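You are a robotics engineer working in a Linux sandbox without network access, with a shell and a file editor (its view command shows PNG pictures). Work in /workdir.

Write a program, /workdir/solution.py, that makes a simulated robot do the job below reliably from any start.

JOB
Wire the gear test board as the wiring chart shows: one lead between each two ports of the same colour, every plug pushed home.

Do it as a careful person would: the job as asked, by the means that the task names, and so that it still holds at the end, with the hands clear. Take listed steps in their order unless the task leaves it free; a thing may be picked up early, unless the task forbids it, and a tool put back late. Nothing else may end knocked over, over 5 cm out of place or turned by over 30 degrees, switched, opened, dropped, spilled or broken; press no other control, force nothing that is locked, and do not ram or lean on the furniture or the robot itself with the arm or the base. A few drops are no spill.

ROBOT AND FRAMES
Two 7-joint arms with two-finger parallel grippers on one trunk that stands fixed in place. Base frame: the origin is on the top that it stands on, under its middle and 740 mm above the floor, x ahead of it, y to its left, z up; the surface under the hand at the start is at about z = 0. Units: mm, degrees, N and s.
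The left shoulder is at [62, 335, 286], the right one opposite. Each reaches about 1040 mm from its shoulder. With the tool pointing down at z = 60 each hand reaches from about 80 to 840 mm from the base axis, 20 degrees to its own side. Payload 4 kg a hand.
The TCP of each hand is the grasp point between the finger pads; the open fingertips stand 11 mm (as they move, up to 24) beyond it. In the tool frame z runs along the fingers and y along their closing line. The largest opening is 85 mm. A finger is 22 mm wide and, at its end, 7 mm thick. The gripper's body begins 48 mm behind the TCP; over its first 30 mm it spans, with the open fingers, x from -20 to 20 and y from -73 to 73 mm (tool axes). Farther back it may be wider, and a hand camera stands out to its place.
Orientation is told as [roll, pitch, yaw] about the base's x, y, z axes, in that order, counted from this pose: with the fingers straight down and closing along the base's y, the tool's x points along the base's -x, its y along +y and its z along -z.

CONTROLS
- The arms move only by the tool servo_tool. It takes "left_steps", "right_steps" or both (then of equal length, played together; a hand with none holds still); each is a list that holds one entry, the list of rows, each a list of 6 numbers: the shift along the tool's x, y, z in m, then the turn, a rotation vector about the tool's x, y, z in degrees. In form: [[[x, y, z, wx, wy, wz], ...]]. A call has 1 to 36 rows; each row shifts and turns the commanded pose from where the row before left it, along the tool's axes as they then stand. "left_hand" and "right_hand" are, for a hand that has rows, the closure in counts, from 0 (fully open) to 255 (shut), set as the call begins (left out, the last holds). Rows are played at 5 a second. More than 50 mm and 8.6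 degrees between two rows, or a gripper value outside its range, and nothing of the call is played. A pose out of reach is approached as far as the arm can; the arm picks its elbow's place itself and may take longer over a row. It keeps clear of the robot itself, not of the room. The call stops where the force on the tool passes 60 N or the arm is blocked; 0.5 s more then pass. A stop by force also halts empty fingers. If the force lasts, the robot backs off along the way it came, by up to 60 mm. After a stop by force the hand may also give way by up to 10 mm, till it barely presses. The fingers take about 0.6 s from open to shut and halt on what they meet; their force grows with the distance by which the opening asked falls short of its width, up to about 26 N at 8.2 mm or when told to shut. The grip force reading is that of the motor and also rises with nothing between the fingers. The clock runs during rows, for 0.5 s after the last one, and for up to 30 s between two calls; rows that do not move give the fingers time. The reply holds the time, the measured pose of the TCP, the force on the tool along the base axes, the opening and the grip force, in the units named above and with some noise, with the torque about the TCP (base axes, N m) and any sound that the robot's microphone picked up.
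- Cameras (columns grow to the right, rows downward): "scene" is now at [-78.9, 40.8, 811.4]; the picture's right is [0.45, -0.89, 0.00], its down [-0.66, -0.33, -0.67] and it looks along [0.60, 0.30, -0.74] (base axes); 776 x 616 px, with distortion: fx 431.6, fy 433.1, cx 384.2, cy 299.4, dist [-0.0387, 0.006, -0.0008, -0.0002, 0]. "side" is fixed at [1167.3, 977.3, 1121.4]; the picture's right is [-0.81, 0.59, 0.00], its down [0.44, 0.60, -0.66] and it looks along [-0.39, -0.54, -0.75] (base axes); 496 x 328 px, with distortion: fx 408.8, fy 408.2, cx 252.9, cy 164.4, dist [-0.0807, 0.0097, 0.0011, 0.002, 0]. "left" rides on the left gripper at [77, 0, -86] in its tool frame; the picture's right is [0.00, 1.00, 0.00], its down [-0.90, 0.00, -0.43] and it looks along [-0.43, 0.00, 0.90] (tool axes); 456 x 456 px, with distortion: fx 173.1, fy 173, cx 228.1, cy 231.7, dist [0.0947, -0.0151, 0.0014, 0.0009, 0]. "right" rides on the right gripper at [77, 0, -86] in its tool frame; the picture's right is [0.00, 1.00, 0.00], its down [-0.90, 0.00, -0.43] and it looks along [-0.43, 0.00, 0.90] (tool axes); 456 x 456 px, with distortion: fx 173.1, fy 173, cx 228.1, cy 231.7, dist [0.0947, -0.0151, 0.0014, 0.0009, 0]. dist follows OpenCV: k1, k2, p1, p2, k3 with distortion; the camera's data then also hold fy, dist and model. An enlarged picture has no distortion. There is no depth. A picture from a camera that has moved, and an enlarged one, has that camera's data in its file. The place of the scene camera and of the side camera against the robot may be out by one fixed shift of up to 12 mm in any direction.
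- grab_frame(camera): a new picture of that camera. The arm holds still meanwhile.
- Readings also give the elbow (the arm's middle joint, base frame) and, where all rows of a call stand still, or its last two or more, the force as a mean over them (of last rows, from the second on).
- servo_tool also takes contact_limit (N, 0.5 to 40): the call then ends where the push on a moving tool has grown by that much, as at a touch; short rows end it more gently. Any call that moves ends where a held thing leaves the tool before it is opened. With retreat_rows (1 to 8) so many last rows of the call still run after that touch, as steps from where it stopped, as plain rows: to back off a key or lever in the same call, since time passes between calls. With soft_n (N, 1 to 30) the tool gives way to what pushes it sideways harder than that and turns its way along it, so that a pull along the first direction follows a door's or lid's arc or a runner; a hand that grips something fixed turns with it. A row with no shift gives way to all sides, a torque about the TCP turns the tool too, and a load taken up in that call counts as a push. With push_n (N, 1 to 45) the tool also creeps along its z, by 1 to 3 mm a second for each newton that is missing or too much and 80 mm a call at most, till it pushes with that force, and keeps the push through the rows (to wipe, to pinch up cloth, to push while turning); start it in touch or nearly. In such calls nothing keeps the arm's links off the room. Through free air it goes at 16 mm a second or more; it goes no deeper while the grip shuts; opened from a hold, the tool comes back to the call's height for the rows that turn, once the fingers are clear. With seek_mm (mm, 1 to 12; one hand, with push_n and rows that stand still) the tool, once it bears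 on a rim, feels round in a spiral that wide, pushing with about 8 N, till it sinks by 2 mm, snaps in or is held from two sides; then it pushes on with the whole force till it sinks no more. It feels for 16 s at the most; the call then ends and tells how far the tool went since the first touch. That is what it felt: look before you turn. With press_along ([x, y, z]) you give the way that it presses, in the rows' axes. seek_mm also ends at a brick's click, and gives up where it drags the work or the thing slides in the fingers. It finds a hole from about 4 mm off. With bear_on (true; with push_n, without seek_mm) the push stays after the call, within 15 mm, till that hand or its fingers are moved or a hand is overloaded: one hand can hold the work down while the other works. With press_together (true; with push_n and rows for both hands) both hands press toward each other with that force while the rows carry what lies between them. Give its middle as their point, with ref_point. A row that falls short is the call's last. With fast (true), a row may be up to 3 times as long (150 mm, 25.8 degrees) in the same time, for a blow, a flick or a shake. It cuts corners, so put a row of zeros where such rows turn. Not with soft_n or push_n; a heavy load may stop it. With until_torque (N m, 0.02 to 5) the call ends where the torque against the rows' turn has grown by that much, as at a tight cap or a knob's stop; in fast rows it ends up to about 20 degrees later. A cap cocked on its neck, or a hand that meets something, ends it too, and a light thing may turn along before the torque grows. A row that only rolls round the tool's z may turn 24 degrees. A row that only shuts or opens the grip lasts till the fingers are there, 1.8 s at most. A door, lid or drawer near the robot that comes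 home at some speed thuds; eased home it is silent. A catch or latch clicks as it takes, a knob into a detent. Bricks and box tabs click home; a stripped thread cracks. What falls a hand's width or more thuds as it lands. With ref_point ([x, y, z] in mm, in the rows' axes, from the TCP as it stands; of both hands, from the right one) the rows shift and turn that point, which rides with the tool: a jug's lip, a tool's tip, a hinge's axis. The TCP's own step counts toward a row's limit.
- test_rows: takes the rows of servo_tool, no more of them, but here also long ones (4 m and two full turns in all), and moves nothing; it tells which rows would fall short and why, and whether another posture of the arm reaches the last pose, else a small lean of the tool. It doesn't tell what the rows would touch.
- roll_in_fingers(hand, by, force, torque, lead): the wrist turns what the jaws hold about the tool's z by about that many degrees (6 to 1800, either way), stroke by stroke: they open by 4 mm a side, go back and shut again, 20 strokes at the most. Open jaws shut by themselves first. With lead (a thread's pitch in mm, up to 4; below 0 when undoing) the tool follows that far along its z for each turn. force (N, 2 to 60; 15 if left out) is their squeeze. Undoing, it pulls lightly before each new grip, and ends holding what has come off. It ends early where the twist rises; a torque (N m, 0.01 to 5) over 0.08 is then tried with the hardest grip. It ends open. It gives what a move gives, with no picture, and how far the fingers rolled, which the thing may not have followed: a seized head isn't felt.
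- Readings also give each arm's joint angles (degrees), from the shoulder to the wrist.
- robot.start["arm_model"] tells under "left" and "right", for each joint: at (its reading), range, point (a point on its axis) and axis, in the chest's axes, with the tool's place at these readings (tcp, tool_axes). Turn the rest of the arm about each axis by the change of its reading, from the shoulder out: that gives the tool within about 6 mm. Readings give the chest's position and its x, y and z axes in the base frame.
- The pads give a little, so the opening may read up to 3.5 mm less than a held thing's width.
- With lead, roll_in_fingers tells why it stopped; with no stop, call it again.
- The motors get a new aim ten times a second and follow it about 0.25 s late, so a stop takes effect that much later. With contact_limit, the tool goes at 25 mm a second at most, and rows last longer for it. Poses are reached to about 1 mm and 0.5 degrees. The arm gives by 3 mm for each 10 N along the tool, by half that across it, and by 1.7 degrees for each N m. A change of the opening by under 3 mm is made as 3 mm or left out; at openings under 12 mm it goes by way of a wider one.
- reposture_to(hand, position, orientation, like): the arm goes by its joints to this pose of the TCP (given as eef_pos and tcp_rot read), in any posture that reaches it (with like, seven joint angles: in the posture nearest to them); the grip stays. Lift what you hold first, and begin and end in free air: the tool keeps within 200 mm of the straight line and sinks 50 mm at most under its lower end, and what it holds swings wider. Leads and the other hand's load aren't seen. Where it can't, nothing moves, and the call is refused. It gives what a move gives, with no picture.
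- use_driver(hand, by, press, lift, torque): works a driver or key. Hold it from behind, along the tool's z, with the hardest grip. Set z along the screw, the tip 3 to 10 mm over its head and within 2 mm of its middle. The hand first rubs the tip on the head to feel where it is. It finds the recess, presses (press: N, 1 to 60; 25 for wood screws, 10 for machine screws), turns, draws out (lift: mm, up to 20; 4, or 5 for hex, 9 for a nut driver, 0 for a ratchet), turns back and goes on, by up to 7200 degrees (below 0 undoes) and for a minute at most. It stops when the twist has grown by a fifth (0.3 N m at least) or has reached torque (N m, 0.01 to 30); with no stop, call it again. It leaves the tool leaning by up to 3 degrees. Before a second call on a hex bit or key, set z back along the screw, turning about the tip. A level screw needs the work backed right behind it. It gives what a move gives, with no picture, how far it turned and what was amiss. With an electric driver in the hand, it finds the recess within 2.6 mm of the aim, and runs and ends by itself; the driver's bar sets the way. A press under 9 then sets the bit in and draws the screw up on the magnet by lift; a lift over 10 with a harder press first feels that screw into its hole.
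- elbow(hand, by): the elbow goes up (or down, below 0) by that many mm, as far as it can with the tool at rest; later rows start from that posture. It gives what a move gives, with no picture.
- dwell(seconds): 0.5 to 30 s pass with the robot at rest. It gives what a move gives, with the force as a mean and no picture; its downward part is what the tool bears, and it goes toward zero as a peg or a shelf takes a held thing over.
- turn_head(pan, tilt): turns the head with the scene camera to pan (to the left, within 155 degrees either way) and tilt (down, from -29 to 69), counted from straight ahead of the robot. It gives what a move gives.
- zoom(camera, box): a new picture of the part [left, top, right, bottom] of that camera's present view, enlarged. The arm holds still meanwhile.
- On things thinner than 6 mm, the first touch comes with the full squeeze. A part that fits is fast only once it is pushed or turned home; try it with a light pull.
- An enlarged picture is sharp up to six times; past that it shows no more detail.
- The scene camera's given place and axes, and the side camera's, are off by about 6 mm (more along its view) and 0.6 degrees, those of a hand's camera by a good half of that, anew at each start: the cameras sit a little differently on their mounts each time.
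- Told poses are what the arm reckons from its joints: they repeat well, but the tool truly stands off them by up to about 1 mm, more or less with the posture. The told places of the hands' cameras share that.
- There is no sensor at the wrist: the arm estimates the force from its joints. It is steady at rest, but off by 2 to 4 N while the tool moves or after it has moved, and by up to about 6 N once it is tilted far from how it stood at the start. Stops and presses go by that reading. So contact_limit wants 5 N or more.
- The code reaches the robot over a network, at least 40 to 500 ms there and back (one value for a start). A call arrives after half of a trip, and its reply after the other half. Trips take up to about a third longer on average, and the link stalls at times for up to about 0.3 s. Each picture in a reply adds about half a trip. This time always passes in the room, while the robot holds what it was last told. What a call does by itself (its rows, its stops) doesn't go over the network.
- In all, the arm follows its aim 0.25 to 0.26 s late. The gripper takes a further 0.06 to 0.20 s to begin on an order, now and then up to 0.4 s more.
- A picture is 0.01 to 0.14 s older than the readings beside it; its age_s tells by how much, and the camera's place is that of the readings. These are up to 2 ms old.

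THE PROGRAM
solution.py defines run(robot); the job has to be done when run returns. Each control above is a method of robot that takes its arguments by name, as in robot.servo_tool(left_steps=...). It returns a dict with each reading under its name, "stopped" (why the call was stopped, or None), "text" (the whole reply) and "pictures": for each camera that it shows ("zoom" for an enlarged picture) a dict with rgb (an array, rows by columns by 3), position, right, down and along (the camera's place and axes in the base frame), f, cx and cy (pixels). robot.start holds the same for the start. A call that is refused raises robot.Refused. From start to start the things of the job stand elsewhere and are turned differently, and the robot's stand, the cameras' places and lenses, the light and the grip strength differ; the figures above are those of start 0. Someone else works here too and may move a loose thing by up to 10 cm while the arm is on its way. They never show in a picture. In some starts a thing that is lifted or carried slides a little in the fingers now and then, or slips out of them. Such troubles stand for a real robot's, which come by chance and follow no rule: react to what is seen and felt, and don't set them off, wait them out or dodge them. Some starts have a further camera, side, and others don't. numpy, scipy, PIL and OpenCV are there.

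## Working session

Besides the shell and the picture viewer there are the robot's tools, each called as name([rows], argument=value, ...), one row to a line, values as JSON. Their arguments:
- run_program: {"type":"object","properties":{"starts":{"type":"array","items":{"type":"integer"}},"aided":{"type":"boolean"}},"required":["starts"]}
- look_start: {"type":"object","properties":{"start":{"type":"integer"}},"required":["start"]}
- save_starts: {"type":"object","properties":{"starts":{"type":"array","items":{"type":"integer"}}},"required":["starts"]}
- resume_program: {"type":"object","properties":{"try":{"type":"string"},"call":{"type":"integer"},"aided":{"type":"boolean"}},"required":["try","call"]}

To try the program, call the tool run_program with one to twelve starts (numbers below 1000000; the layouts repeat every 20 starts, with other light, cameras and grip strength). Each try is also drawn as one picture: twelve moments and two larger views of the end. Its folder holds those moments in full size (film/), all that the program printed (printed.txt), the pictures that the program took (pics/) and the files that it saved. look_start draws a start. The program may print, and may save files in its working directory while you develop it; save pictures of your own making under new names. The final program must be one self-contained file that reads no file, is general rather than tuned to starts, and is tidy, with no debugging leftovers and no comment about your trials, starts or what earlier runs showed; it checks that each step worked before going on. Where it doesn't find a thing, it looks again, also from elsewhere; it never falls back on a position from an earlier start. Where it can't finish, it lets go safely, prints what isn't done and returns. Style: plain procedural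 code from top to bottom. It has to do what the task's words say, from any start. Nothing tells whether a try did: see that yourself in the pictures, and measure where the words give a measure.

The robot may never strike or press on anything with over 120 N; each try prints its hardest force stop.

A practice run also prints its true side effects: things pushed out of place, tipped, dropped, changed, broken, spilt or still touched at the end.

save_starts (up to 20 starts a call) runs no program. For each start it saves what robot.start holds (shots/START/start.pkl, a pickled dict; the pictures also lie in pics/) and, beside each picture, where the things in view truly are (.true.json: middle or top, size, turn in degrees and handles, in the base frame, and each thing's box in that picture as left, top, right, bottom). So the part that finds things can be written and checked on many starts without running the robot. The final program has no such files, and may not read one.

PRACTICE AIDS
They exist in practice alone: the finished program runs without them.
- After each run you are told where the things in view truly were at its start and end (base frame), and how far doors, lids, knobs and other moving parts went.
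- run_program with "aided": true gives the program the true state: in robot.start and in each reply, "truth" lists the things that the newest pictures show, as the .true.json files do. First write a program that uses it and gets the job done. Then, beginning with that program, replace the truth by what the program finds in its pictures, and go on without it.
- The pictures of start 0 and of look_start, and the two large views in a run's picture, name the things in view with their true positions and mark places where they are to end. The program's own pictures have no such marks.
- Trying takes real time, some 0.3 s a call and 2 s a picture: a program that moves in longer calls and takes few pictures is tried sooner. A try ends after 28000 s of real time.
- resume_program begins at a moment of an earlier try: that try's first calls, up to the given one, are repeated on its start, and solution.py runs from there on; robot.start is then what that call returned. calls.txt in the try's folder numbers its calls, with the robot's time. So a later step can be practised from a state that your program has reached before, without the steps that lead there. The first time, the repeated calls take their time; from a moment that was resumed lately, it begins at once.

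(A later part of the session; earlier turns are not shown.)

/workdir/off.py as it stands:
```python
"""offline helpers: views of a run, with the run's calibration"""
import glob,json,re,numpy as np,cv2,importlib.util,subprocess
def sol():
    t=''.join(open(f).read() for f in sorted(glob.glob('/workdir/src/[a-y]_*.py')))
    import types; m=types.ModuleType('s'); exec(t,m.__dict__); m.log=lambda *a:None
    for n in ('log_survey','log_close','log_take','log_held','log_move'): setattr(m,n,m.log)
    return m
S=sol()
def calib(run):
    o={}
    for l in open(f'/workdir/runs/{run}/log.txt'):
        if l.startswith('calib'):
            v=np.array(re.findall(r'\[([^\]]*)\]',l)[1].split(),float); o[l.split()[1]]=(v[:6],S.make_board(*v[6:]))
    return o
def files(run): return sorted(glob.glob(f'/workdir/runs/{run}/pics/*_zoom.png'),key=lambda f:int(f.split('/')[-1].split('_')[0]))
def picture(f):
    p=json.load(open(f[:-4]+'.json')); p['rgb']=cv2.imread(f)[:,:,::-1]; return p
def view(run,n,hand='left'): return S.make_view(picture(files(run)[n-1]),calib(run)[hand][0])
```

View /workdir/v/m.png

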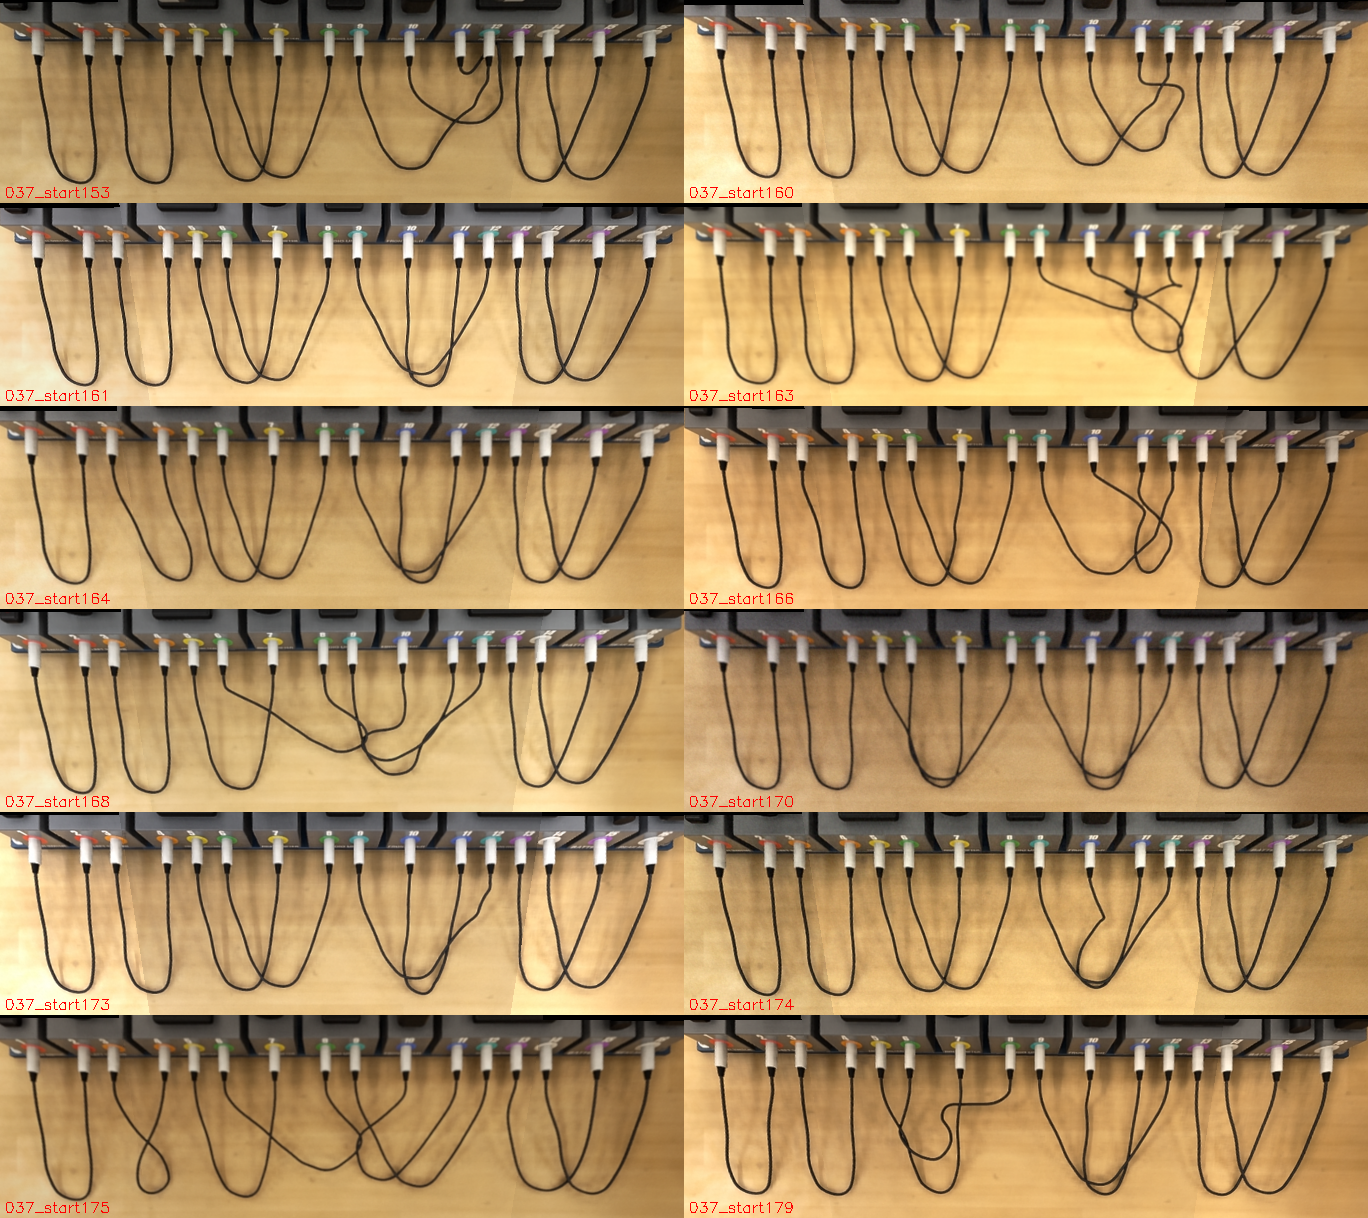

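```bash
cd /workdir && grep -l "held thing left" runs/037*/log.txt; python lg.py 037_start166 | tail -48 | cut -c1-170; md5sum solution.py; awk 'length>120' solution.py; grep -n -E "DBG|log\(\"|open\(" solution.py
```

```text
runs/037_start160/log.txt
runs/037_start166/log.txt
wire 11 [629. 373. 6.] 0 [left, 0, 0, 0, True_, -1.0]
close 105 [([-3.2, -1.3], -2, 1.39)]
take c5.1 st22 op21 touch 0.2 floor 0.2 width 10.8
draw 19 19.0
put down [659. 373. 6.] 0
wire 11 [659. 373. 6.] 0 [left, 0, 0, 0, True_, -0.87]
close 106 [([-2.5, -9.1], -10, 1.48)]
take c12.0 st5 op21 beside touch 0.5 floor 0.2 width 10.8
draw 13 13.0
put down [629. 373. 6.] 0
SURVEY 20 shot 109 t 943.6 plugs 1 seated 15 minlike 1.31 leads [] tails [(11,0,[1.0,40.0])] 
wire 11 [629. 370. 6.] -2 [left, 0, 0, 0, True_, -1.0]
close 110 [([-0.6, 0.9], 1, 1.2)]
take c4.8 st28 op21 touch 0.4 floor 0.4 width 6.8
draw 45 45.0
  STOP l 958.9 11 goal [701.2, 368.9, 27.4] [691.8, 366.5, 26.6] [0.2, -0.3, 178.0] F [-0.8, -1.5, 1.6] op 6.8 the force on the tool changed by as much as w
  STOP l 965.8 14 goal [697.0, 273.1, 75.0] [693.7, 279.6, 71.3] [-0.6, -0.3, -179.5] F [-1.4, 3.1, -1.4] op 6.8 the force on the tool changed by as much as w
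put down [666. 280. 6.] 0
wire 11 [666. 280. 6.] 0 [left, 0, 0, 0, True_, -0.79]
close 111 [([-5.4, 13.8], 3, 1.41)]
SURVEY 21 shot 114 t 982.7 plugs 1 seated 15 minlike 1.39 leads [] tails [(11,0,[1.0,40.0])] 
wire 11 [661. 293. 6.] 3 [left, 0, 0, 0, True_, -0.85]
close 115 [([-0.3, -0.1], 3, 1.43)]
take c4.0 st5 op21 direct beside touch 0.0 floor 0.4 width 10.8
  STOP l 1005.7 14 goal [585.4, 363.2, 75.0] [606.3, 349.1, 71.6] [0.9, 0.0, 179.9] F [0.7, -4.3, 2.5] op 10.4 the force on the tool changed by as much as w
  STOP l 1008.0 10 goal [694.1, 363.1, 75.0] [626.1, 345.2, 70.2] [1.6, -0.7, 179.7] F [0.3, -3.7, 1.6] op 10.4 the force on the tool changed by as much as w
  STOP l 1009.7 2 goal [626.1, 345.2, 65.8] [625.8, 345.8, 66.1] [1.4, -0.6, 179.7] F [0.8, -2.3, 1.5] op 10.4 the held thing left the tool; the commanded p
put down [621. 345. 6.] 0
wire 11 [621. 345. 6.] 0 [left, 0, 0, 0, True_, -1.0]
close 116 [([4.3, -13.6], 30, 1.28)]
SURVEY 22 shot 119 t 1020.8 plugs 1 seated 15 minlike 1.38 leads [] tails [(11,0,[4.0,40.0])] 
wire 11 [626. 330. 6.] 31 [left, 0, 0, 0, True_, -1.0]
close 120 [([-1.1, -0.3], 0, 1.23)]
take c10.5 st83 op16 touch 0.3 floor 0.3 width 2.3 [697. 337. 2.] -64 [left, 0, 0, 0, True_, -0.48]
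draw 45 45.0
put down [649. 323. 6.] 0
SURVEY 23 shot 123 t 1058.6 plugs 1 seated 15 minlike 1.31 leads [] tails [(11,0,[6.0,40.0])] 
wire 11 [642. 343. 6.] -14 [left, 0, 0, 0, True_, -1.0]
close 124 [([-1.6, -1.6], 1, 1.46)]
take c3.9 st1 op16 direct beside touch 3.1 floor 0.3 width 10.8
shot 125 []
held dip 2.7 nose -0.8 aside 0.4 [0.18 0.04]
push short [ 3. -3.] 14.7:0(-0.7,0.3) 10.2:0(0.0,0.7) 8.8:0(-0.8,-0.0) 6.8:0(0.0,0.2) 4.9:0(-0.2,0.1) 3.7:3(-0.4,0.2) 3.1:6(-0.7,0.8) 1.9:8(-1.2,1.8) 1.4:11(-1.1,1.8) 0.5
check 11 129 2.25
grip in port, width 7.2
push home 1.6:18(-0.5,-0.2)
SURVEY 24 shot 132 t 1129.7 plugs 0 seated 16 minlike 9 leads [] tails [] 
proud [] [0.9, 0.9, 0.7, 0.7, 0.7, 0.4, 0.9, 0.4, 0.7, 1.2, 1.2, 0.4, 0.7, 0.7, 0.7, 0.7]
7ef758b75e116973730f7e90c64725ab  solution.py
```

run_program(starts=[182,183,185,186,187,188,189,191,192,193,196,197])

```text
start 182: the program ran to its end; ended at 814 s after 518 calls; force stops 0; side effects: none; picture: runs/038_start182/film.png
truly, at the start (base frame, mm): gear lead middle [752.0, -48.0, 2.0]; white plug middle [659.0, -37.0, 6.0], turned 72.0 degrees; white plug middle [671.0, -1.0, 6.0], turned 72.0 degrees; gear lead middle [748.0, 87.0, 2.0]; white plug middle [655.0, 71.0, 6.0], turned 88.0 degrees; white plug middle [656.0, 109.0, 6.0], turned 88.0 degrees; gear lead middle [766.0, 144.0, 2.0]; white plug middle [672.0, 148.0, 6.0], turned 76.0 degrees; white plug middle [682.0, 185.0, 6.0], turned 76.0 degrees; gear lead middle [734.0, 249.0, 2.0]; white plug middle [640.0, 239.0, 6.0], turned 84.0 degrees; white plug middle [644.0, 277.0, 6.0], turned 84.0 degrees; gear lead middle [780.0, 364.0, 2.0]; white plug middle [689.0, 339.0, 6.0], turned 94.0 degrees; white plug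 middle [687.0, 376.0, 6.0], turned 94.0 degrees; gear lead middle [713.0, 398.0, 4.0]
truly, at the end (base frame, mm): gear lead middle [654.0, 1.0, 16.0]; white plug middle [563.0, -27.0, 30.0], turned 90.0 degrees; white plug middle [563.0, 28.0, 30.0], turned 90.0 degrees; gear lead middle [654.0, 86.0, 16.0]; white plug middle [563.0, 60.0, 30.0], turned 90.0 degrees; white plug middle [563.0, 115.0, 30.0], turned 90.0 degrees; gear lead middle [653.0, 187.0, 16.0]; white plug middle [563.0, 147.0, 30.0], turned 90.0 degrees; white plug middle [563.0, 234.0, 30.0], turned 90.0 degrees; gear lead middle [651.0, 234.0, 15.0]; white plug middle [563.0, 179.0, 30.0], turned 90.0 degrees; white plug middle [563.0, 289.0, 30.0], turned 90.0 degrees; gear lead middle [649.0, 390.0, 18.0]; white plug middle [563.0, 321.0, 30.0], turned 90.0 degrees; white plug middle [563.0, 463.0, 30.0], turned 90.0 degrees; gear lead middle [651.0, 417.0, 15.0]
All leads are wired and pushed home.

start 183: the program ran to its end; ended at 894 s after 569 calls; force stops 0; side effects: none; picture: runs/038_start183/film.png
truly, at the start (base frame, mm): gear lead middle [822.0, 22.0, 2.0]; white plug middle [731.0, -3.0, 6.0], turned 93.0 degrees; white plug middle [729.0, 35.0, 6.0], turned 93.0 degrees; gear lead middle [807.0, 112.0, 2.0]; white plug middle [722.0, 71.0, 6.0], turned 104.0 degrees; white plug middle [713.0, 108.0, 6.0], turned 104.0 degrees; gear lead middle [804.0, 173.0, 2.0]; white plug middle [711.0, 163.0, 6.0], turned 84.0 degrees; white plug middle [714.0, 201.0, 6.0], turned 84.0 degrees; gear lead middle [788.0, 243.0, 2.0]; white plug middle [694.0, 246.0, 6.0], turned 76.0 degrees; white plug middle [703.0, 283.0, 6.0], turned 77.0 degrees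; gear lead middle [665.0, 267.0, 3.0]; white plug middle [601.0, 217.0, 6.0], turned 62.0 degrees; white plug middle [618.0, 251.0, 6.0], turned 62.0 degrees; gear lead middle [799.0, 427.0, 3.0]
truly, at the end (base frame, mm): gear lead middle [654.0, -1.0, 16.0]; white plug middle [563.0, -27.0, 30.0], turned 90.0 degrees; white plug middle [563.0, 28.0, 30.0], turned 90.0 degrees; gear lead middle [602.0, 51.0, 45.0]; white plug middle [563.0, 60.0, 30.0], turned 90.0 degrees; white plug middle [563.0, 115.0, 30.0], turned 90.0 degrees; gear lead middle [653.0, 191.0, 15.0]; white plug middle [563.0, 147.0, 30.0], turned 90.0 degrees; white plug middle [563.0, 234.0, 30.0], turned 90.0 degrees; gear lead middle [652.0, 235.0, 16.0]; white plug middle [563.0, 179.0, 30.0], turned 90.0 degrees; white plug middle [563.0, 289.0, 30.0], turned 90.0 degrees; gear lead middle [640.0, 411.0, 18.0]; white plug middle [563.0, 321.0, 30.0], turned 90.0 degrees; white plug middle [563.0, 463.0, 30.0], turned 90.0 degrees; gear lead middle [609.0, 451.0, 26.0]
All leads are wired and pushed home.

start 185: the program ran to its end; ended at 776 s after 511 calls; force stops 0; side effects: none; picture: runs/038_start185/film.png
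truly, at the start (base frame, mm): gear lead middle [747.0, 25.0, 4.0]; white plug middle [664.0, -26.0, 5.0], turned 113.0 degrees; white plug middle [657.0, 9.0, 5.0], turned 108.0 degrees; gear lead middle [751.0, 78.0, 3.0]; white plug middle [666.0, 53.0, 5.0], turned 93.0 degrees; white plug middle [651.0, 87.0, 6.0], turned 95.0 degrees; gear lead middle [758.0, 193.0, 2.0]; white plug middle [678.0, 143.0, 6.0], turned 110.0 degrees; white plug middle [665.0, 179.0, 6.0], turned 110.0 degrees; gear lead middle [763.0, 255.0, 2.0]; white plug middle [671.0, 234.0, 6.0], turned 91.0 degrees; white plug middle [670.0, 272.0, 6.0], turned 91.0 degrees; gear lead middle [670.0, 291.0, 2.0]; white plug middle [596.0, 231.0, 6.0], turned 92.0 degrees; white plug middle [595.0, 269.0, 6.0], turned 92.0 degrees; gear lead middle [692.0, 441.0, 2.0]
truly, at the end (base frame, mm): gear lead middle [652.0, 16.0, 16.0]; white plug middle [563.0, -27.0, 30.0], turned 90.0 degrees; white plug middle [563.0, 28.0, 30.0], turned 90.0 degrees; gear lead middle [653.0, 78.0, 16.0]; white plug middle [563.0, 60.0, 30.0], turned 90.0 degrees; white plug middle [563.0, 115.0, 30.0], turned 90.0 degrees; gear lead middle [653.0, 191.0, 16.0]; white plug middle [563.0, 147.0, 30.0], turned 90.0 degrees; white plug middle [563.0, 234.0, 30.0], turned 90.0 degrees; gear lead middle [652.0, 233.0, 15.0]; white plug middle [563.0, 179.0, 30.0], turned 90.0 degrees; white plug middle [563.0, 289.0, 30.0], turned 90.0 degrees; gear lead middle [643.0, 404.0, 18.0]; white plug middle [563.0, 321.0, 30.0], turned 90.0 degrees; white plug middle [563.0, 463.0, 30.0], turned 90.0 degrees; gear lead middle [654.0, 403.0, 15.0]
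All leads are wired and pushed home.

start 186: the program ran to its end; ended at 929 s after 570 calls; force stops 0; side effects: none; picture: runs/038_start186/film.png
truly, at the start (base frame, mm): gear lead middle [700.0, -68.0, 2.0]; white plug middle [635.0, -136.0, 6.0], turned 124.0 degrees; white plug middle [613.0, -104.0, 6.0], turned 124.0 degrees; gear lead middle [808.0, -19.0, 2.0]; white plug middle [718.0, -45.0, 6.0], turned 94.0 degrees; white plug middle [715.0, -6.0, 6.0], turned 93.0 degrees; gear lead middle [714.0, 37.0, 2.0]; white plug middle [620.0, 51.0, 6.0], turned 70.0 degrees; white plug middle [634.0, 87.0, 6.0], turned 70.0 degrees; gear lead middle [761.0, 149.0, 2.0]; white plug middle [667.0, 147.0, 6.0], turned 80.0 degrees; white plug middle [674.0, 184.0, 6.0], turned 80.0 degrees; gear lead middle [701.0, 232.0, 2.0]; white plug middle [607.0, 238.0, 6.0], turned 74.0 degrees; white plug middle [617.0, 275.0, 6.0], turned 74.0 degrees; gear lead middle [797.0, 314.0, 2.0]
truly, at the end (base frame, mm): gear lead middle [654.0, -98.0, 15.0]; white plug middle [563.0, -127.0, 30.0], turned 90.0 degrees; white plug middle [563.0, -72.0, 30.0], turned 90.0 degrees; gear lead middle [653.0, -5.0, 16.0]; white plug middle [563.0, -40.0, 30.0], turned 90.0 degrees; white plug middle [563.0, 15.0, 30.0], turned 90.0 degrees; gear lead middle [652.0, 91.0, 14.0]; white plug middle [563.0, 47.0, 30.0], turned 90.0 degrees; white plug middle [563.0, 134.0, 30.0], turned 90.0 degrees; gear lead middle [652.0, 136.0, 17.0]; white plug middle [563.0, 79.0, 30.0], turned 90.0 degrees; white plug middle [563.0, 189.0, 30.0], turned 90.0 degrees; gear lead middle [648.0, 292.0, 19.0]; white plug middle [563.0, 221.0, 30.0], turned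 90.0 degrees; white plug middle [563.0, 363.0, 30.0], turned 90.0 degrees; gear lead middle [654.0, 302.0, 15.0]
All leads are wired and pushed home.

start 187: the program ran to its end; ended at 1118 s after 632 calls; force stops 0; side effects: none; picture: runs/038_start187/film.png
truly, at the start (base frame, mm): gear lead middle [714.0, -146.0, 2.0]; white plug middle [623.0, -120.0, 6.0], turned 63.0 degrees; white plug middle [641.0, -86.0, 6.0], turned 63.0 degrees; gear lead middle [702.0, 4.0, 2.0]; white plug middle [611.0, -20.0, 6.0], turned 93.0 degrees; white plug middle [609.0, 18.0, 6.0], turned 93.0 degrees; gear lead middle [738.0, 101.0, 2.0]; white plug middle [647.0, 76.0, 6.0], turned 93.0 degrees; white plug middle [644.0, 114.0, 6.0], turned 93.0 degrees; gear lead middle [719.0, 171.0, 2.0]; white plug middle [626.0, 154.0, 6.0], turned 89.0 degrees; white plug middle [627.0, 192.0, 6.0], turned 89.0 degrees; gear lead middle [727.0, 248.0, 2.0]; white plug middle [634.0, 234.0, 6.0], turned 87.0 degrees; white plug middle [636.0, 272.0, 6.0], turned 87.0 degrees; gear lead middle [785.0, 386.0, 3.0]
truly, at the end (base frame, mm): gear lead middle [654.0, -101.0, 16.0]; white plug middle [563.0, -127.0, 30.0], turned 90.0 degrees; white plug middle [563.0, -72.0, 30.0], turned 90.0 degrees; gear lead middle [654.0, -13.0, 16.0]; white plug middle [563.0, -40.0, 30.0], turned 90.0 degrees; white plug middle [563.0, 15.0, 30.0], turned 90.0 degrees; gear lead middle [653.0, 89.0, 14.0]; white plug middle [563.0, 47.0, 30.0], turned 90.0 degrees; white plug middle [563.0, 134.0, 30.0], turned 90.0 degrees; gear lead middle [652.0, 135.0, 17.0]; white plug middle [563.0, 79.0, 30.0], turned 90.0 degrees; white plug middle [563.0,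 189.0, 30.0], turned 90.0 degrees; gear lead middle [647.0, 286.0, 16.0]; white plug middle [563.0, 221.0, 30.0], turned 90.0 degrees; white plug middle [563.0, 363.0, 30.0], turned 90.0 degrees; gear lead middle [589.0, 344.0, 30.0]
All leads are wired and pushed home.

start 188: the program ran to its end; ended at 1054 s after 605 calls; force stops 0; side effects: none; picture: runs/038_start188/film.png
truly, at the start (base frame, mm): gear lead middle [790.0, -2.0, 2.0]; white plug middle [701.0, -35.0, 6.0], turned 99.0 degrees; white plug middle [696.0, 3.0, 6.0], turned 99.0 degrees; gear lead middle [845.0, 193.0, 1.0]; white plug middle [752.0, 177.0, 6.0], turned 88.0 degrees; white plug middle [754.0, 215.0, 6.0], turned 87.0 degrees; gear lead middle [752.0, 131.0, 2.0]; white plug middle [657.0, 129.0, 6.0], turned 79.0 degrees; white plug middle [664.0, 167.0, 6.0], turned 79.0 degrees; gear lead middle [769.0, 296.0, 4.0]; white plug middle [694.0, 243.0, 5.0], turned 112.0 degrees; white plug middle [688.0, 253.0, 6.0], turned 114.0 degrees; gear lead middle [726.0, 304.0, 10.0]; white plug middle [793.0, 221.0, 6.0], turned -103.0 degrees; white plug middle [621.0, 373.0, 5.0], turned 65.0 degrees; gear lead middle [734.0, 425.0, 2.0]
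truly, at the end (base frame, mm): gear lead middle [654.0, 1.0, 16.0]; white plug middle [563.0, -27.0, 30.0], turned 90.0 degrees; white plug middle [563.0, 28.0, 30.0], turned 90.0 degrees; gear lead middle [653.0, 189.0, 14.0]; white plug middle [563.0, 147.0, 30.0], turned 90.0 degrees; white plug middle [563.0, 234.0, 30.0], turned 90.0 degrees; gear lead middle [654.0, 86.0, 16.0]; white plug middle [563.0, 60.0, 30.0], turned 90.0 degrees; white plug middle [563.0, 115.0, 30.0], turned 90.0 degrees; gear lead middle [632.0, 269.0, 19.0]; white plug middle [563.0, 179.0, 30.0], turned 91.0 degrees; white plug middle [563.0, 289.0, 30.0], turned 90.0 degrees; gear lead middle [633.0, 383.0, 21.0]; white plug middle [564.0, 376.0, 30.0], turned 89.0 degrees; white plug middle [563.0, 431.0, 30.0], turned 90.0 degrees; gear lead middle [644.0, 382.0, 17.0]
All leads are wired and pushed home.

start 189: the program ran to its end; ended at 881 s after 594 calls; force stops 0; side effects: none; picture: runs/038_start189/film.png
truly, at the start (base frame, mm): gear lead middle [760.0, -128.0, 2.0]; white plug middle [667.0, -137.0, 6.0], turned 84.0 degrees; white plug middle [671.0, -99.0, 6.0], turned 84.0 degrees; gear lead middle [713.0, 6.0, 2.0]; white plug middle [637.0, -35.0, 6.0], turned 123.0 degrees; white plug middle [617.0, -3.0, 6.0], turned 123.0 degrees; gear lead middle [775.0, 48.0, 2.0]; white plug middle [682.0, 34.0, 6.0], turned 87.0 degrees; white plug middle [684.0, 72.0, 6.0], turned 87.0 degrees; gear lead middle [739.0, 143.0, 2.0]; white plug middle [649.0, 118.0, 6.0], turned 94.0 degrees; white plug middle [646.0, 156.0, 6.0], turned 94.0 degrees; gear lead middle [695.0, 217.0, 2.0]; white plug middle [602.0, 206.0, 6.0], turned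 85.0 degrees; white plug middle [605.0, 244.0, 6.0], turned 85.0 degrees; gear lead middle [754.0, 336.0, 3.0]
truly, at the end (base frame, mm): gear lead middle [654.0, -98.0, 15.0]; white plug middle [563.0, -127.0, 30.0], turned 90.0 degrees; white plug middle [563.0, -72.0, 30.0], turned 90.0 degrees; gear lead middle [649.0, -36.0, 18.0]; white plug middle [563.0, -40.0, 30.0], turned 90.0 degrees; white plug middle [563.0, 15.0, 30.0], turned 90.0 degrees; gear lead middle [645.0, 124.0, 24.0]; white plug middle [563.0, 79.0, 30.0], turned 90.0 degrees; white plug middle [564.0, 189.0, 30.0], turned 89.0 degrees; gear lead middle [652.0, 98.0, 16.0]; white plug middle [563.0, 47.0, 30.0], turned 90.0 degrees; white plug middle [563.0, 134.0, 30.0], turned 90.0 degrees; gear lead middle [649.0, 287.0, 29.0]; white plug middle [563.0, 221.0, 30.0], turned 90.0 degrees; white plug middle [563.0, 363.0, 30.0], turned 90.0 degrees; gear lead middle [648.0, 290.0, 19.0]
All leads are wired and pushed home.

start 191: the program ran to its end; ended at 807 s after 525 calls; force stops 0; side effects: none; picture: runs/038_start191/film.png
truly, at the start (base frame, mm): gear lead middle [796.0, -56.0, 1.0]; white plug middle [713.0, -99.0, 5.0], turned 105.0 degrees; white plug middle [703.0, -62.0, 5.0], turned 105.0 degrees; gear lead middle [697.0, -39.0, 2.0]; white plug middle [602.0, -43.0, 6.0], turned 56.0 degrees; white plug middle [624.0, -12.0, 6.0], turned 56.0 degrees; gear lead middle [638.0, 33.0, 2.0]; white plug middle [544.0, 46.0, 6.0], turned 70.0 degrees; white plug middle [557.0, 82.0, 6.0], turned 70.0 degrees; gear lead middle [656.0, 120.0, 2.0]; white plug middle [568.0, 154.0, 6.0], turned 58.0 degrees; white plug middle [589.0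, 186.0, 6.0], turned 58.0 degrees; gear lead middle [658.0, 283.0, 2.0]; white plug middle [576.0, 238.0, 6.0], turned 107.0 degrees; white plug middle [565.0, 274.0, 6.0], turned 107.0 degrees; gear lead middle [650.0, 328.0, 6.0]
truly, at the end (base frame, mm): gear lead middle [604.0, -101.0, 16.0]; white plug middle [513.0, -127.0, 30.0], turned 90.0 degrees; white plug middle [513.0, -72.0, 30.0], turned 90.0 degrees; gear lead middle [594.0, 19.0, 19.0]; white plug middle [513.0, -40.0, 30.0], turned 90.0 degrees; white plug middle [513.0, 15.0, 30.0], turned 90.0 degrees; gear lead middle [602.0, 89.0, 13.0]; white plug middle [513.0, 47.0, 30.0], turned 90.0 degrees; white plug middle [513.0, 134.0, 30.0], turned 90.0 degrees; gear lead middle [602.0, 135.0, 16.0]; white plug middle [513.0, 79.0, 30.0], turned 90.0 degrees; white plug middle [513.0, 189.0, 30.0], turned 90.0 degrees; gear lead middle [598.0, 292.0, 16.0]; white plug middle [513.0, 221.0, 30.0], turned 90.0 degrees; white plug middle [513.0, 363.0, 30.0], turned 90.0 degrees; gear lead middle [603.0, 439.0, 15.0]
All leads are wired and pushed home.

start 192: the program ran to its end; ended at 745 s after 503 calls; force stops 0; side effects: none; picture: runs/038_start192/film.png
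truly, at the start (base frame, mm): gear lead middle [768.0, -11.0, 2.0]; white plug middle [682.0, -59.0, 5.0], turned 110.0 degrees; white plug middle [678.0, -23.0, 6.0], turned 106.0 degrees; gear lead middle [751.0, 43.0, 3.0]; white plug middle [659.0, 40.0, 5.0], turned 80.0 degrees; white plug middle [661.0, 79.0, 6.0], turned 79.0 degrees; gear lead middle [658.0, 25.0, 3.0]; white plug middle [566.0, 42.0, 6.0], turned 67.0 degrees; white plug middle [581.0, 77.0, 6.0], turned 67.0 degrees; gear lead middle [667.0, 154.0, 2.0]; white plug middle [573.0, 146.0, 6.0], turned 83.0 degrees; white plug middle [577.0, 184.0, 6.0], turned 83.0 degrees; gear lead middle [683.0, 257.0, 2.0]; white plug middle [591.0, 237.0, 6.0], turned 91.0 degrees; white plug middle [590.0, 275.0, 6.0], turned 91.0 degrees; gear lead middle [677.0, 332.0, 2.0]
truly, at the end (base frame, mm): gear lead middle [604.0, -41.0, 16.0]; white plug middle [513.0, -77.0, 30.0], turned 90.0 degrees; white plug middle [513.0, -22.0, 30.0], turned 90.0 degrees; gear lead middle [602.0, 22.0, 16.0]; white plug middle [513.0, 10.0, 30.0], turned 90.0 degrees; white plug middle [513.0, 65.0, 30.0], turned 90.0 degrees; gear lead middle [603.0, 142.0, 16.0]; white plug middle [513.0, 97.0, 30.0], turned 90.0 degrees; white plug middle [513.0, 184.0, 30.0], turned 90.0 degrees; gear lead middle [602.0, 183.0, 15.0]; white plug middle [513.0, 129.0, 30.0], turned 90.0 degrees; white plug middle [513.0, 239.0, 30.0], turned 90.0 degrees; gear lead middle [599.0, 343.0, 18.0]; white plug middle [513.0, 271.0, 30.0], turned 90.0 degrees; white plug middle [513.0, 413.0, 30.0], turned 90.0 degrees; gear lead middle [604.0, 354.0, 15.0]
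All leads are wired and pushed home.

start 193: the program ran to its end; ended at 874 s after 544 calls; force stops 0; side effects: none; picture: runs/038_start193/film.png
truly, at the start (base frame, mm): gear lead middle [804.0, -139.0, 2.0]; white plug middle [711.0, -125.0, 6.0], turned 70.0 degrees; white plug middle [724.0, -89.0, 6.0], turned 70.0 degrees; gear lead middle [743.0, -1.0, 3.0]; white plug middle [649.0, -15.0, 5.0], turned 87.0 degrees; white plug middle [652.0, 24.0, 6.0], turned 86.0 degrees; gear lead middle [700.0, 41.0, 2.0]; white plug middle [609.0, 68.0, 6.0], turned 61.0 degrees; white plug middle [628.0, 102.0, 6.0], turned 61.0 degrees; gear lead middle [783.0, 138.0, 2.0]; white plug middle [689.0, 127.0, 6.0], turned 85.0 degrees; white plug middle [692.0, 165.0, 6.0], turned 85.0 degrees; gear lead middle [729.0, 282.0, 2.0]; white plug middle [645.0, 238.0, 6.0], turned 107.0 degrees; white plug middle [636.0, 275.0, 6.0], turned 101.0 degrees; gear lead middle [737.0, 344.0, 2.0]
truly, at the end (base frame, mm): gear lead middle [654.0, -102.0, 16.0]; white plug middle [563.0, -127.0, 30.0], turned 90.0 degrees; white plug middle [563.0, -72.0, 30.0], turned 90.0 degrees; gear lead middle [654.0, -13.0, 16.0]; white plug middle [563.0, -40.0, 30.0], turned 90.0 degrees; white plug middle [563.0, 15.0, 30.0], turned 90.0 degrees; gear lead middle [653.0, 90.0, 16.0]; white plug middle [563.0, 47.0, 30.0], turned 90.0 degrees; white plug middle [563.0, 134.0, 30.0], turned 90.0 degrees; gear lead middle [652.0, 131.0, 17.0]; white plug middle [563.0, 79.0, 30.0], turned 90.0 degrees; white plug middle [563.0, 189.0, 30.0], turned 90.0 degrees; gear lead middle [648.0, 289.0, 18.0]; white plug middle [563.0, 221.0, 30.0],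 turned 90.0 degrees; white plug middle [563.0, 363.0, 30.0], turned 90.0 degrees; gear lead middle [654.0, 303.0, 14.0]
All leads are wired and pushed home.

start 196: the program ran to its end; ended at 1054 s after 532 calls; force stops 0; side effects: none; picture: runs/038_start196/film.png
truly, at the start (base frame, mm): gear lead middle [749.0, -136.0, 2.0]; white plug middle [658.0, -109.0, 6.0], turned 61.0 degrees; white plug middle [676.0, -76.0, 6.0], turned 61.0 degrees; gear lead middle [824.0, -11.0, 2.0]; white plug middle [730.0, -11.0, 6.0], turned 78.0 degrees; white plug middle [738.0, 26.0, 6.0], turned 78.0 degrees; gear lead middle [760.0, 57.0, 2.0]; white plug middle [666.0, 52.0, 6.0], turned 81.0 degrees; white plug middle [671.0, 89.0, 6.0], turned 81.0 degrees; gear lead middle [765.0, 188.0, 2.0]; white plug middle [688.0, 135.0, 6.0], turned 113.0 degrees; white plug middle [673.0, 170.0, 6.0], turned 113.0 degrees; gear lead middle [707.0, 269.0, 2.0]; white plug middle [619.0, 237.0, 6.0], turned 100.0 degrees; white plug middle [612.0, 274.0, 6.0], turned 90.0 degrees; gear lead middle [703.0, 330.0, 2.0]
truly, at the end (base frame, mm): gear lead middle [654.0, -101.0, 16.0]; white plug middle [563.0, -127.0, 30.0], turned 90.0 degrees; white plug middle [563.0, -72.0, 30.0], turned 90.0 degrees; gear lead middle [654.0, -15.0, 16.0]; white plug middle [563.0, -40.0, 30.0], turned 90.0 degrees; white plug middle [563.0, 15.0, 30.0], turned 90.0 degrees; gear lead middle [653.0, 90.0, 16.0]; white plug middle [563.0, 47.0, 30.0], turned 90.0 degrees; white plug middle [563.0, 134.0, 30.0], turned 90.0 degrees; gear lead middle [652.0, 133.0, 16.0]; white plug middle [563.0, 79.0, 30.0], turned 90.0 degrees; white plug middle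 [563.0, 189.0, 30.0], turned 90.0 degrees; gear lead middle [648.0, 296.0, 18.0]; white plug middle [563.0, 221.0, 30.0], turned 90.0 degrees; white plug middle [563.0, 363.0, 30.0], turned 90.0 degrees; gear lead middle [654.0, 304.0, 15.0]
All leads are wired and pushed home.

start 197: the program ran to its end; ended at 930 s after 515 calls; force stops 0; side effects: none; picture: runs/038_start197/film.png
truly, at the start (base frame, mm): gear lead middle [749.0, -107.0, 2.0]; white plug middle [655.0, -112.0, 6.0], turned 81.0 degrees; white plug middle [661.0, -74.0, 6.0], turned 81.0 degrees; gear lead middle [796.0, -34.0, 2.0]; white plug middle [701.0, -38.0, 6.0], turned 81.0 degrees; white plug middle [707.0, 0.0, 6.0], turned 81.0 degrees; gear lead middle [782.0, 91.0, 2.0]; white plug middle [689.0, 75.0, 6.0], turned 88.0 degrees; white plug middle [690.0, 113.0, 6.0], turned 88.0 degrees; gear lead middle [679.0, 143.0, 4.0]; white plug middle [619.0, 68.0, 6.0], turned 121.0 degrees; white plug middle [599.0, 100.0, 5.0], turned 121.0 degrees; gear lead middle [700.0, 180.0, 2.0]; white plug middle [613.0, 144.0, 6.0], turned 101.0 degrees; white plug middle [606.0, 182.0, 6.0], turned 101.0 degrees; gear lead middle [707.0, 244.0, 2.0]
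truly, at the end (base frame, mm): gear lead middle [654.0, -100.0, 15.0]; white plug middle [563.0, -127.0, 30.0], turned 90.0 degrees; white plug middle [563.0, -72.0, 30.0], turned 90.0 degrees; gear lead middle [654.0, -15.0, 16.0]; white plug middle [563.0, -40.0, 30.0], turned 90.0 degrees; white plug middle [563.0, 15.0, 30.0], turned 90.0 degrees; gear lead middle [639.0, 124.0, 18.0]; white plug middle [563.0, 47.0, 30.0], turned 90.0 degrees; white plug middle [563.0, 134.0, 30.0], turned 90.0 degrees; gear lead middle [650.0, 140.0, 16.0]; white plug middle [563.0, 79.0, 30.0], turned 90.0 degrees; white plug middle [563.0, 189.0, 30.0], turned 90.0 degrees; gear lead middle [649.0, 292.0, 18.0]; white plug middle [563.0, 221.0, 30.0], turned 90.0 degrees; white plug middle [563.0, 363.0, 30.0], turned 90.0 degrees; gear lead middle [654.0, 304.0, 15.0]
All leads are wired and pushed home.
```

```bash
cd /workdir && md5sum solution.py && wc -l solution.py && python gaps.py 038; python ends.py 038; ls v | head; cat ends.py | head -60
```

```text
7ef758b75e116973730f7e90c64725ab  solution.py
1355 solution.py
038_start182 overviews 17 median 0.1  0.6  0.4  0.6  0.4  0.4  0.1  0.1 -0.1 -0.1  0.1 -0.1 -0.4 -0.1 -0.1 -0.1 -0.1
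038_start183 overviews 18 median 0.2  0.0  0.0  0.0  0.0  0.0  0.0  0.0 -0.2 -0.2 -0.2 -0.2 -0.2 -0.0 -0.2  0.0 -0.0
038_start185 overviews 17 median 0.1  0.4  0.1  0.1  0.1 -0.4 -0.6 -0.4 -0.4 -0.4 -0.6 -0.6 -0.1  0.1  0.1  0.1  0.1
038_start186 overviews 17 median -0.0  0.7  0.5  0.5  0.2 -0.0 -0.0  0.2  0.0 -0.0  0.0 -0.2  0.0 -0.2 -0.2 -0.5 -0.2
038_start187 overviews 22 median 0.2 -0.5 -0.5 -0.5 -0.2 -0.2 -0.2  0.0 -0.0 -0.0  0.7  0.5  0.5  0.5  0.5  0.7  0.7
038_start188 overviews 18 median 0.2 -0.0 -0.0 -0.0 -0.0 -0.0  0.0 -0.0  0.0  0.0  0.5  0.0 -0.2 -0.2  0.0  0.0  0.0
038_start189 overviews 19 median 0.2  0.0  0.0  0.0  0.0 -0.0 -0.0 -0.2 -0.0 -0.2 -0.2 -0.0 -0.2  0.0  0.0  0.5  0.2
038_start191 overviews 15 median 0.4 -0.0 -0.0 -0.0 -0.0  0.0 -0.0 -0.0  0.0 -0.2 -0.2  0.0  0.0  0.0  0.0  0.0  0.0
038_start192 overviews 15 median 0.6  0.6  0.4  0.1  0.1  0.1  0.1  0.1  0.1 -0.4 -0.1 -0.1 -0.4 -0.4 -0.4 -0.4 -0.4
038_start193 overviews 19 median 0.7  0.2  0.2  0.2  0.0 -0.0 -0.0 -0.0 -0.2 -0.2 -0.2 -0.0  0.0  0.0  0.0  0.0  0.0
038_start196 overviews 18 median -0.3  0.5  0.2  0.2  0.2  0.2  0.2 -0.0 -0.2 -0.0 -0.0 -0.0  0.2 -0.2  0.0 -0.2 -0.0
038_start197 overviews 17 median 0.6  0.5  0.5  0.5  0.2  0.0  0.0 -0.0  0.2 -0.0  0.2 -0.0 -0.0 -0.0 -0.0 -0.0 -0.0
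a.png
b.png
c.png
c00.png
c01.png
c02.png
c03.png
c04.png
c05.png
c06.png
"""ends.py RUNPREFIX : the last overview of each run, flattened onto the table"""
import sys,os
from off import *
ims=[]
for d in sorted(glob.glob(f'runs/{sys.argv[1]}_start*'),key=lambda d:int(d.split('start')[1])):
    run=d.split('/')[1]
    if len(sys.argv)>2 and run.split('start')[1] not in sys.argv[2:]: continue
    ps=[picture(f) for f in files(run)[-3:]]
    vs=[S.make_view(p,np.zeros(6)) for p in ps]; e=vs[0].eye
    grid=S.level_grid((e[0]-200,e[1]-365),(225,760),25.0,0.9)
    im=np.zeros(grid.shape,np.uint8)
    for v in (vs[0],vs[2],vs[1]):
        rgb,ok=S.colours_at(v,grid); im[ok]=rgb[ok]
    im=np.ascontiguousarray(im[:,:,::-1]); cv2.putText(im,run,(4,im.shape[0]-6),0,.5,(0,0,255)); ims.append(im)
if len(ims)%2: ims.append(0*ims[0])
cv2.imwrite('v/m.png',np.vstack([np.hstack(ims[i:i+2]) for i in range(0,len(ims),2)]))
```

View /workdir/v/m.png

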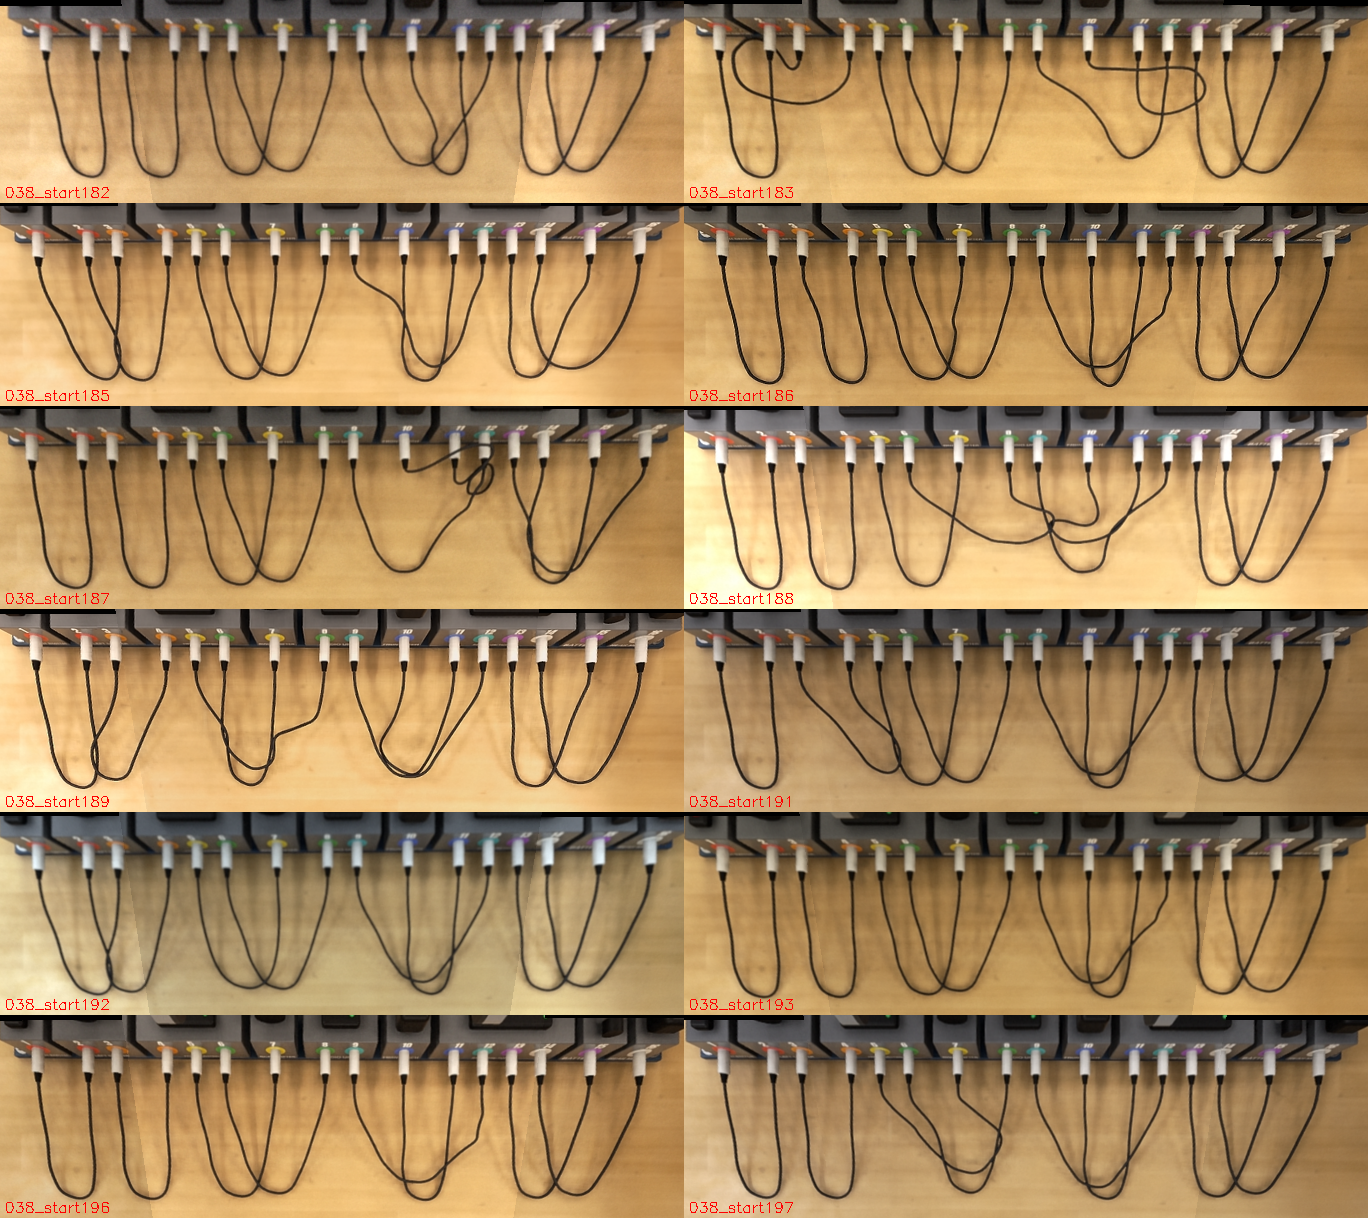

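```bash
cd /workdir && cat seq.py; python seq.py 038_start183 0 30 230 700 0.75 4 && cp v/m.png v/s183.png; python seq.py 038_start187 0 30 230 700 0.75 4 && cp v/m.png v/s187.png; python seq.py 038_start188 0 30 230 700 0.75 4 && cp v/m.png v/s188.png; python seq.py 038_start189 0 30 230 700 0.75 4 && cp v/m.png v/s189.png; python seq.py 038_start182 0 30 230 700 0.75 4 && cp v/m.png v/s182.png; ls runs/038_start183; cat runs/038_start183/printed.txt
```

```text
"""seq.py RUN first last [y0 y1 scale cols]: successive overviews of a run"""
import sys
from off import *
run=sys.argv[1]; fs=files(run)
js=[json.load(open(f[:-4]+'.json')) for f in fs]
ov=[i for i in range(len(fs)-2) if js[i]['position'][2]>380 and all(np.linalg.norm(np.subtract(js[i]['position'],js[i+k]['position']))<1 for k in (1,2))]
print(len(ov),'overviews')
a,b=int(sys.argv[2]),int(sys.argv[3])
y0,y1,sc,cols=(list(map(float,sys.argv[4:8])) if len(sys.argv)>4 else (-150,620,.85,2)); cols=int(cols)
ims=[]
for n,i in list(enumerate(ov))[a:b]:
    vs=[S.make_view(picture(f),np.zeros(6)) for f in fs[i:i+3]]
    e=S.make_view(picture(fs[ov[0]]),np.zeros(6)).eye
    grid=S.level_grid((e[0]-200,y0),(330,y1-y0),15.0,sc)
    im=np.zeros(grid.shape,np.uint8)
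    for v in (vs[0],vs[2],vs[1]):
        rgb,ok=S.colours_at(v,grid); im[ok]=rgb[ok]
    im=np.ascontiguousarray(im[:,:,::-1]); cv2.putText(im,str(n),(4,im.shape[0]-6),0,.6,(0,0,255),2); ims.append(im)
while len(ims)%cols: ims.append(0*ims[0])
cv2.imwrite('v/m.png',np.vstack([np.hstack(ims[i:i+cols]) for i in range(0,len(ims),cols)]))
18 overviews
22 overviews
18 overviews
19 overviews
17 overviews
calls.txt
film
film.png
pics
printed.txt
solution.py
All leads are wired and pushed home.
```

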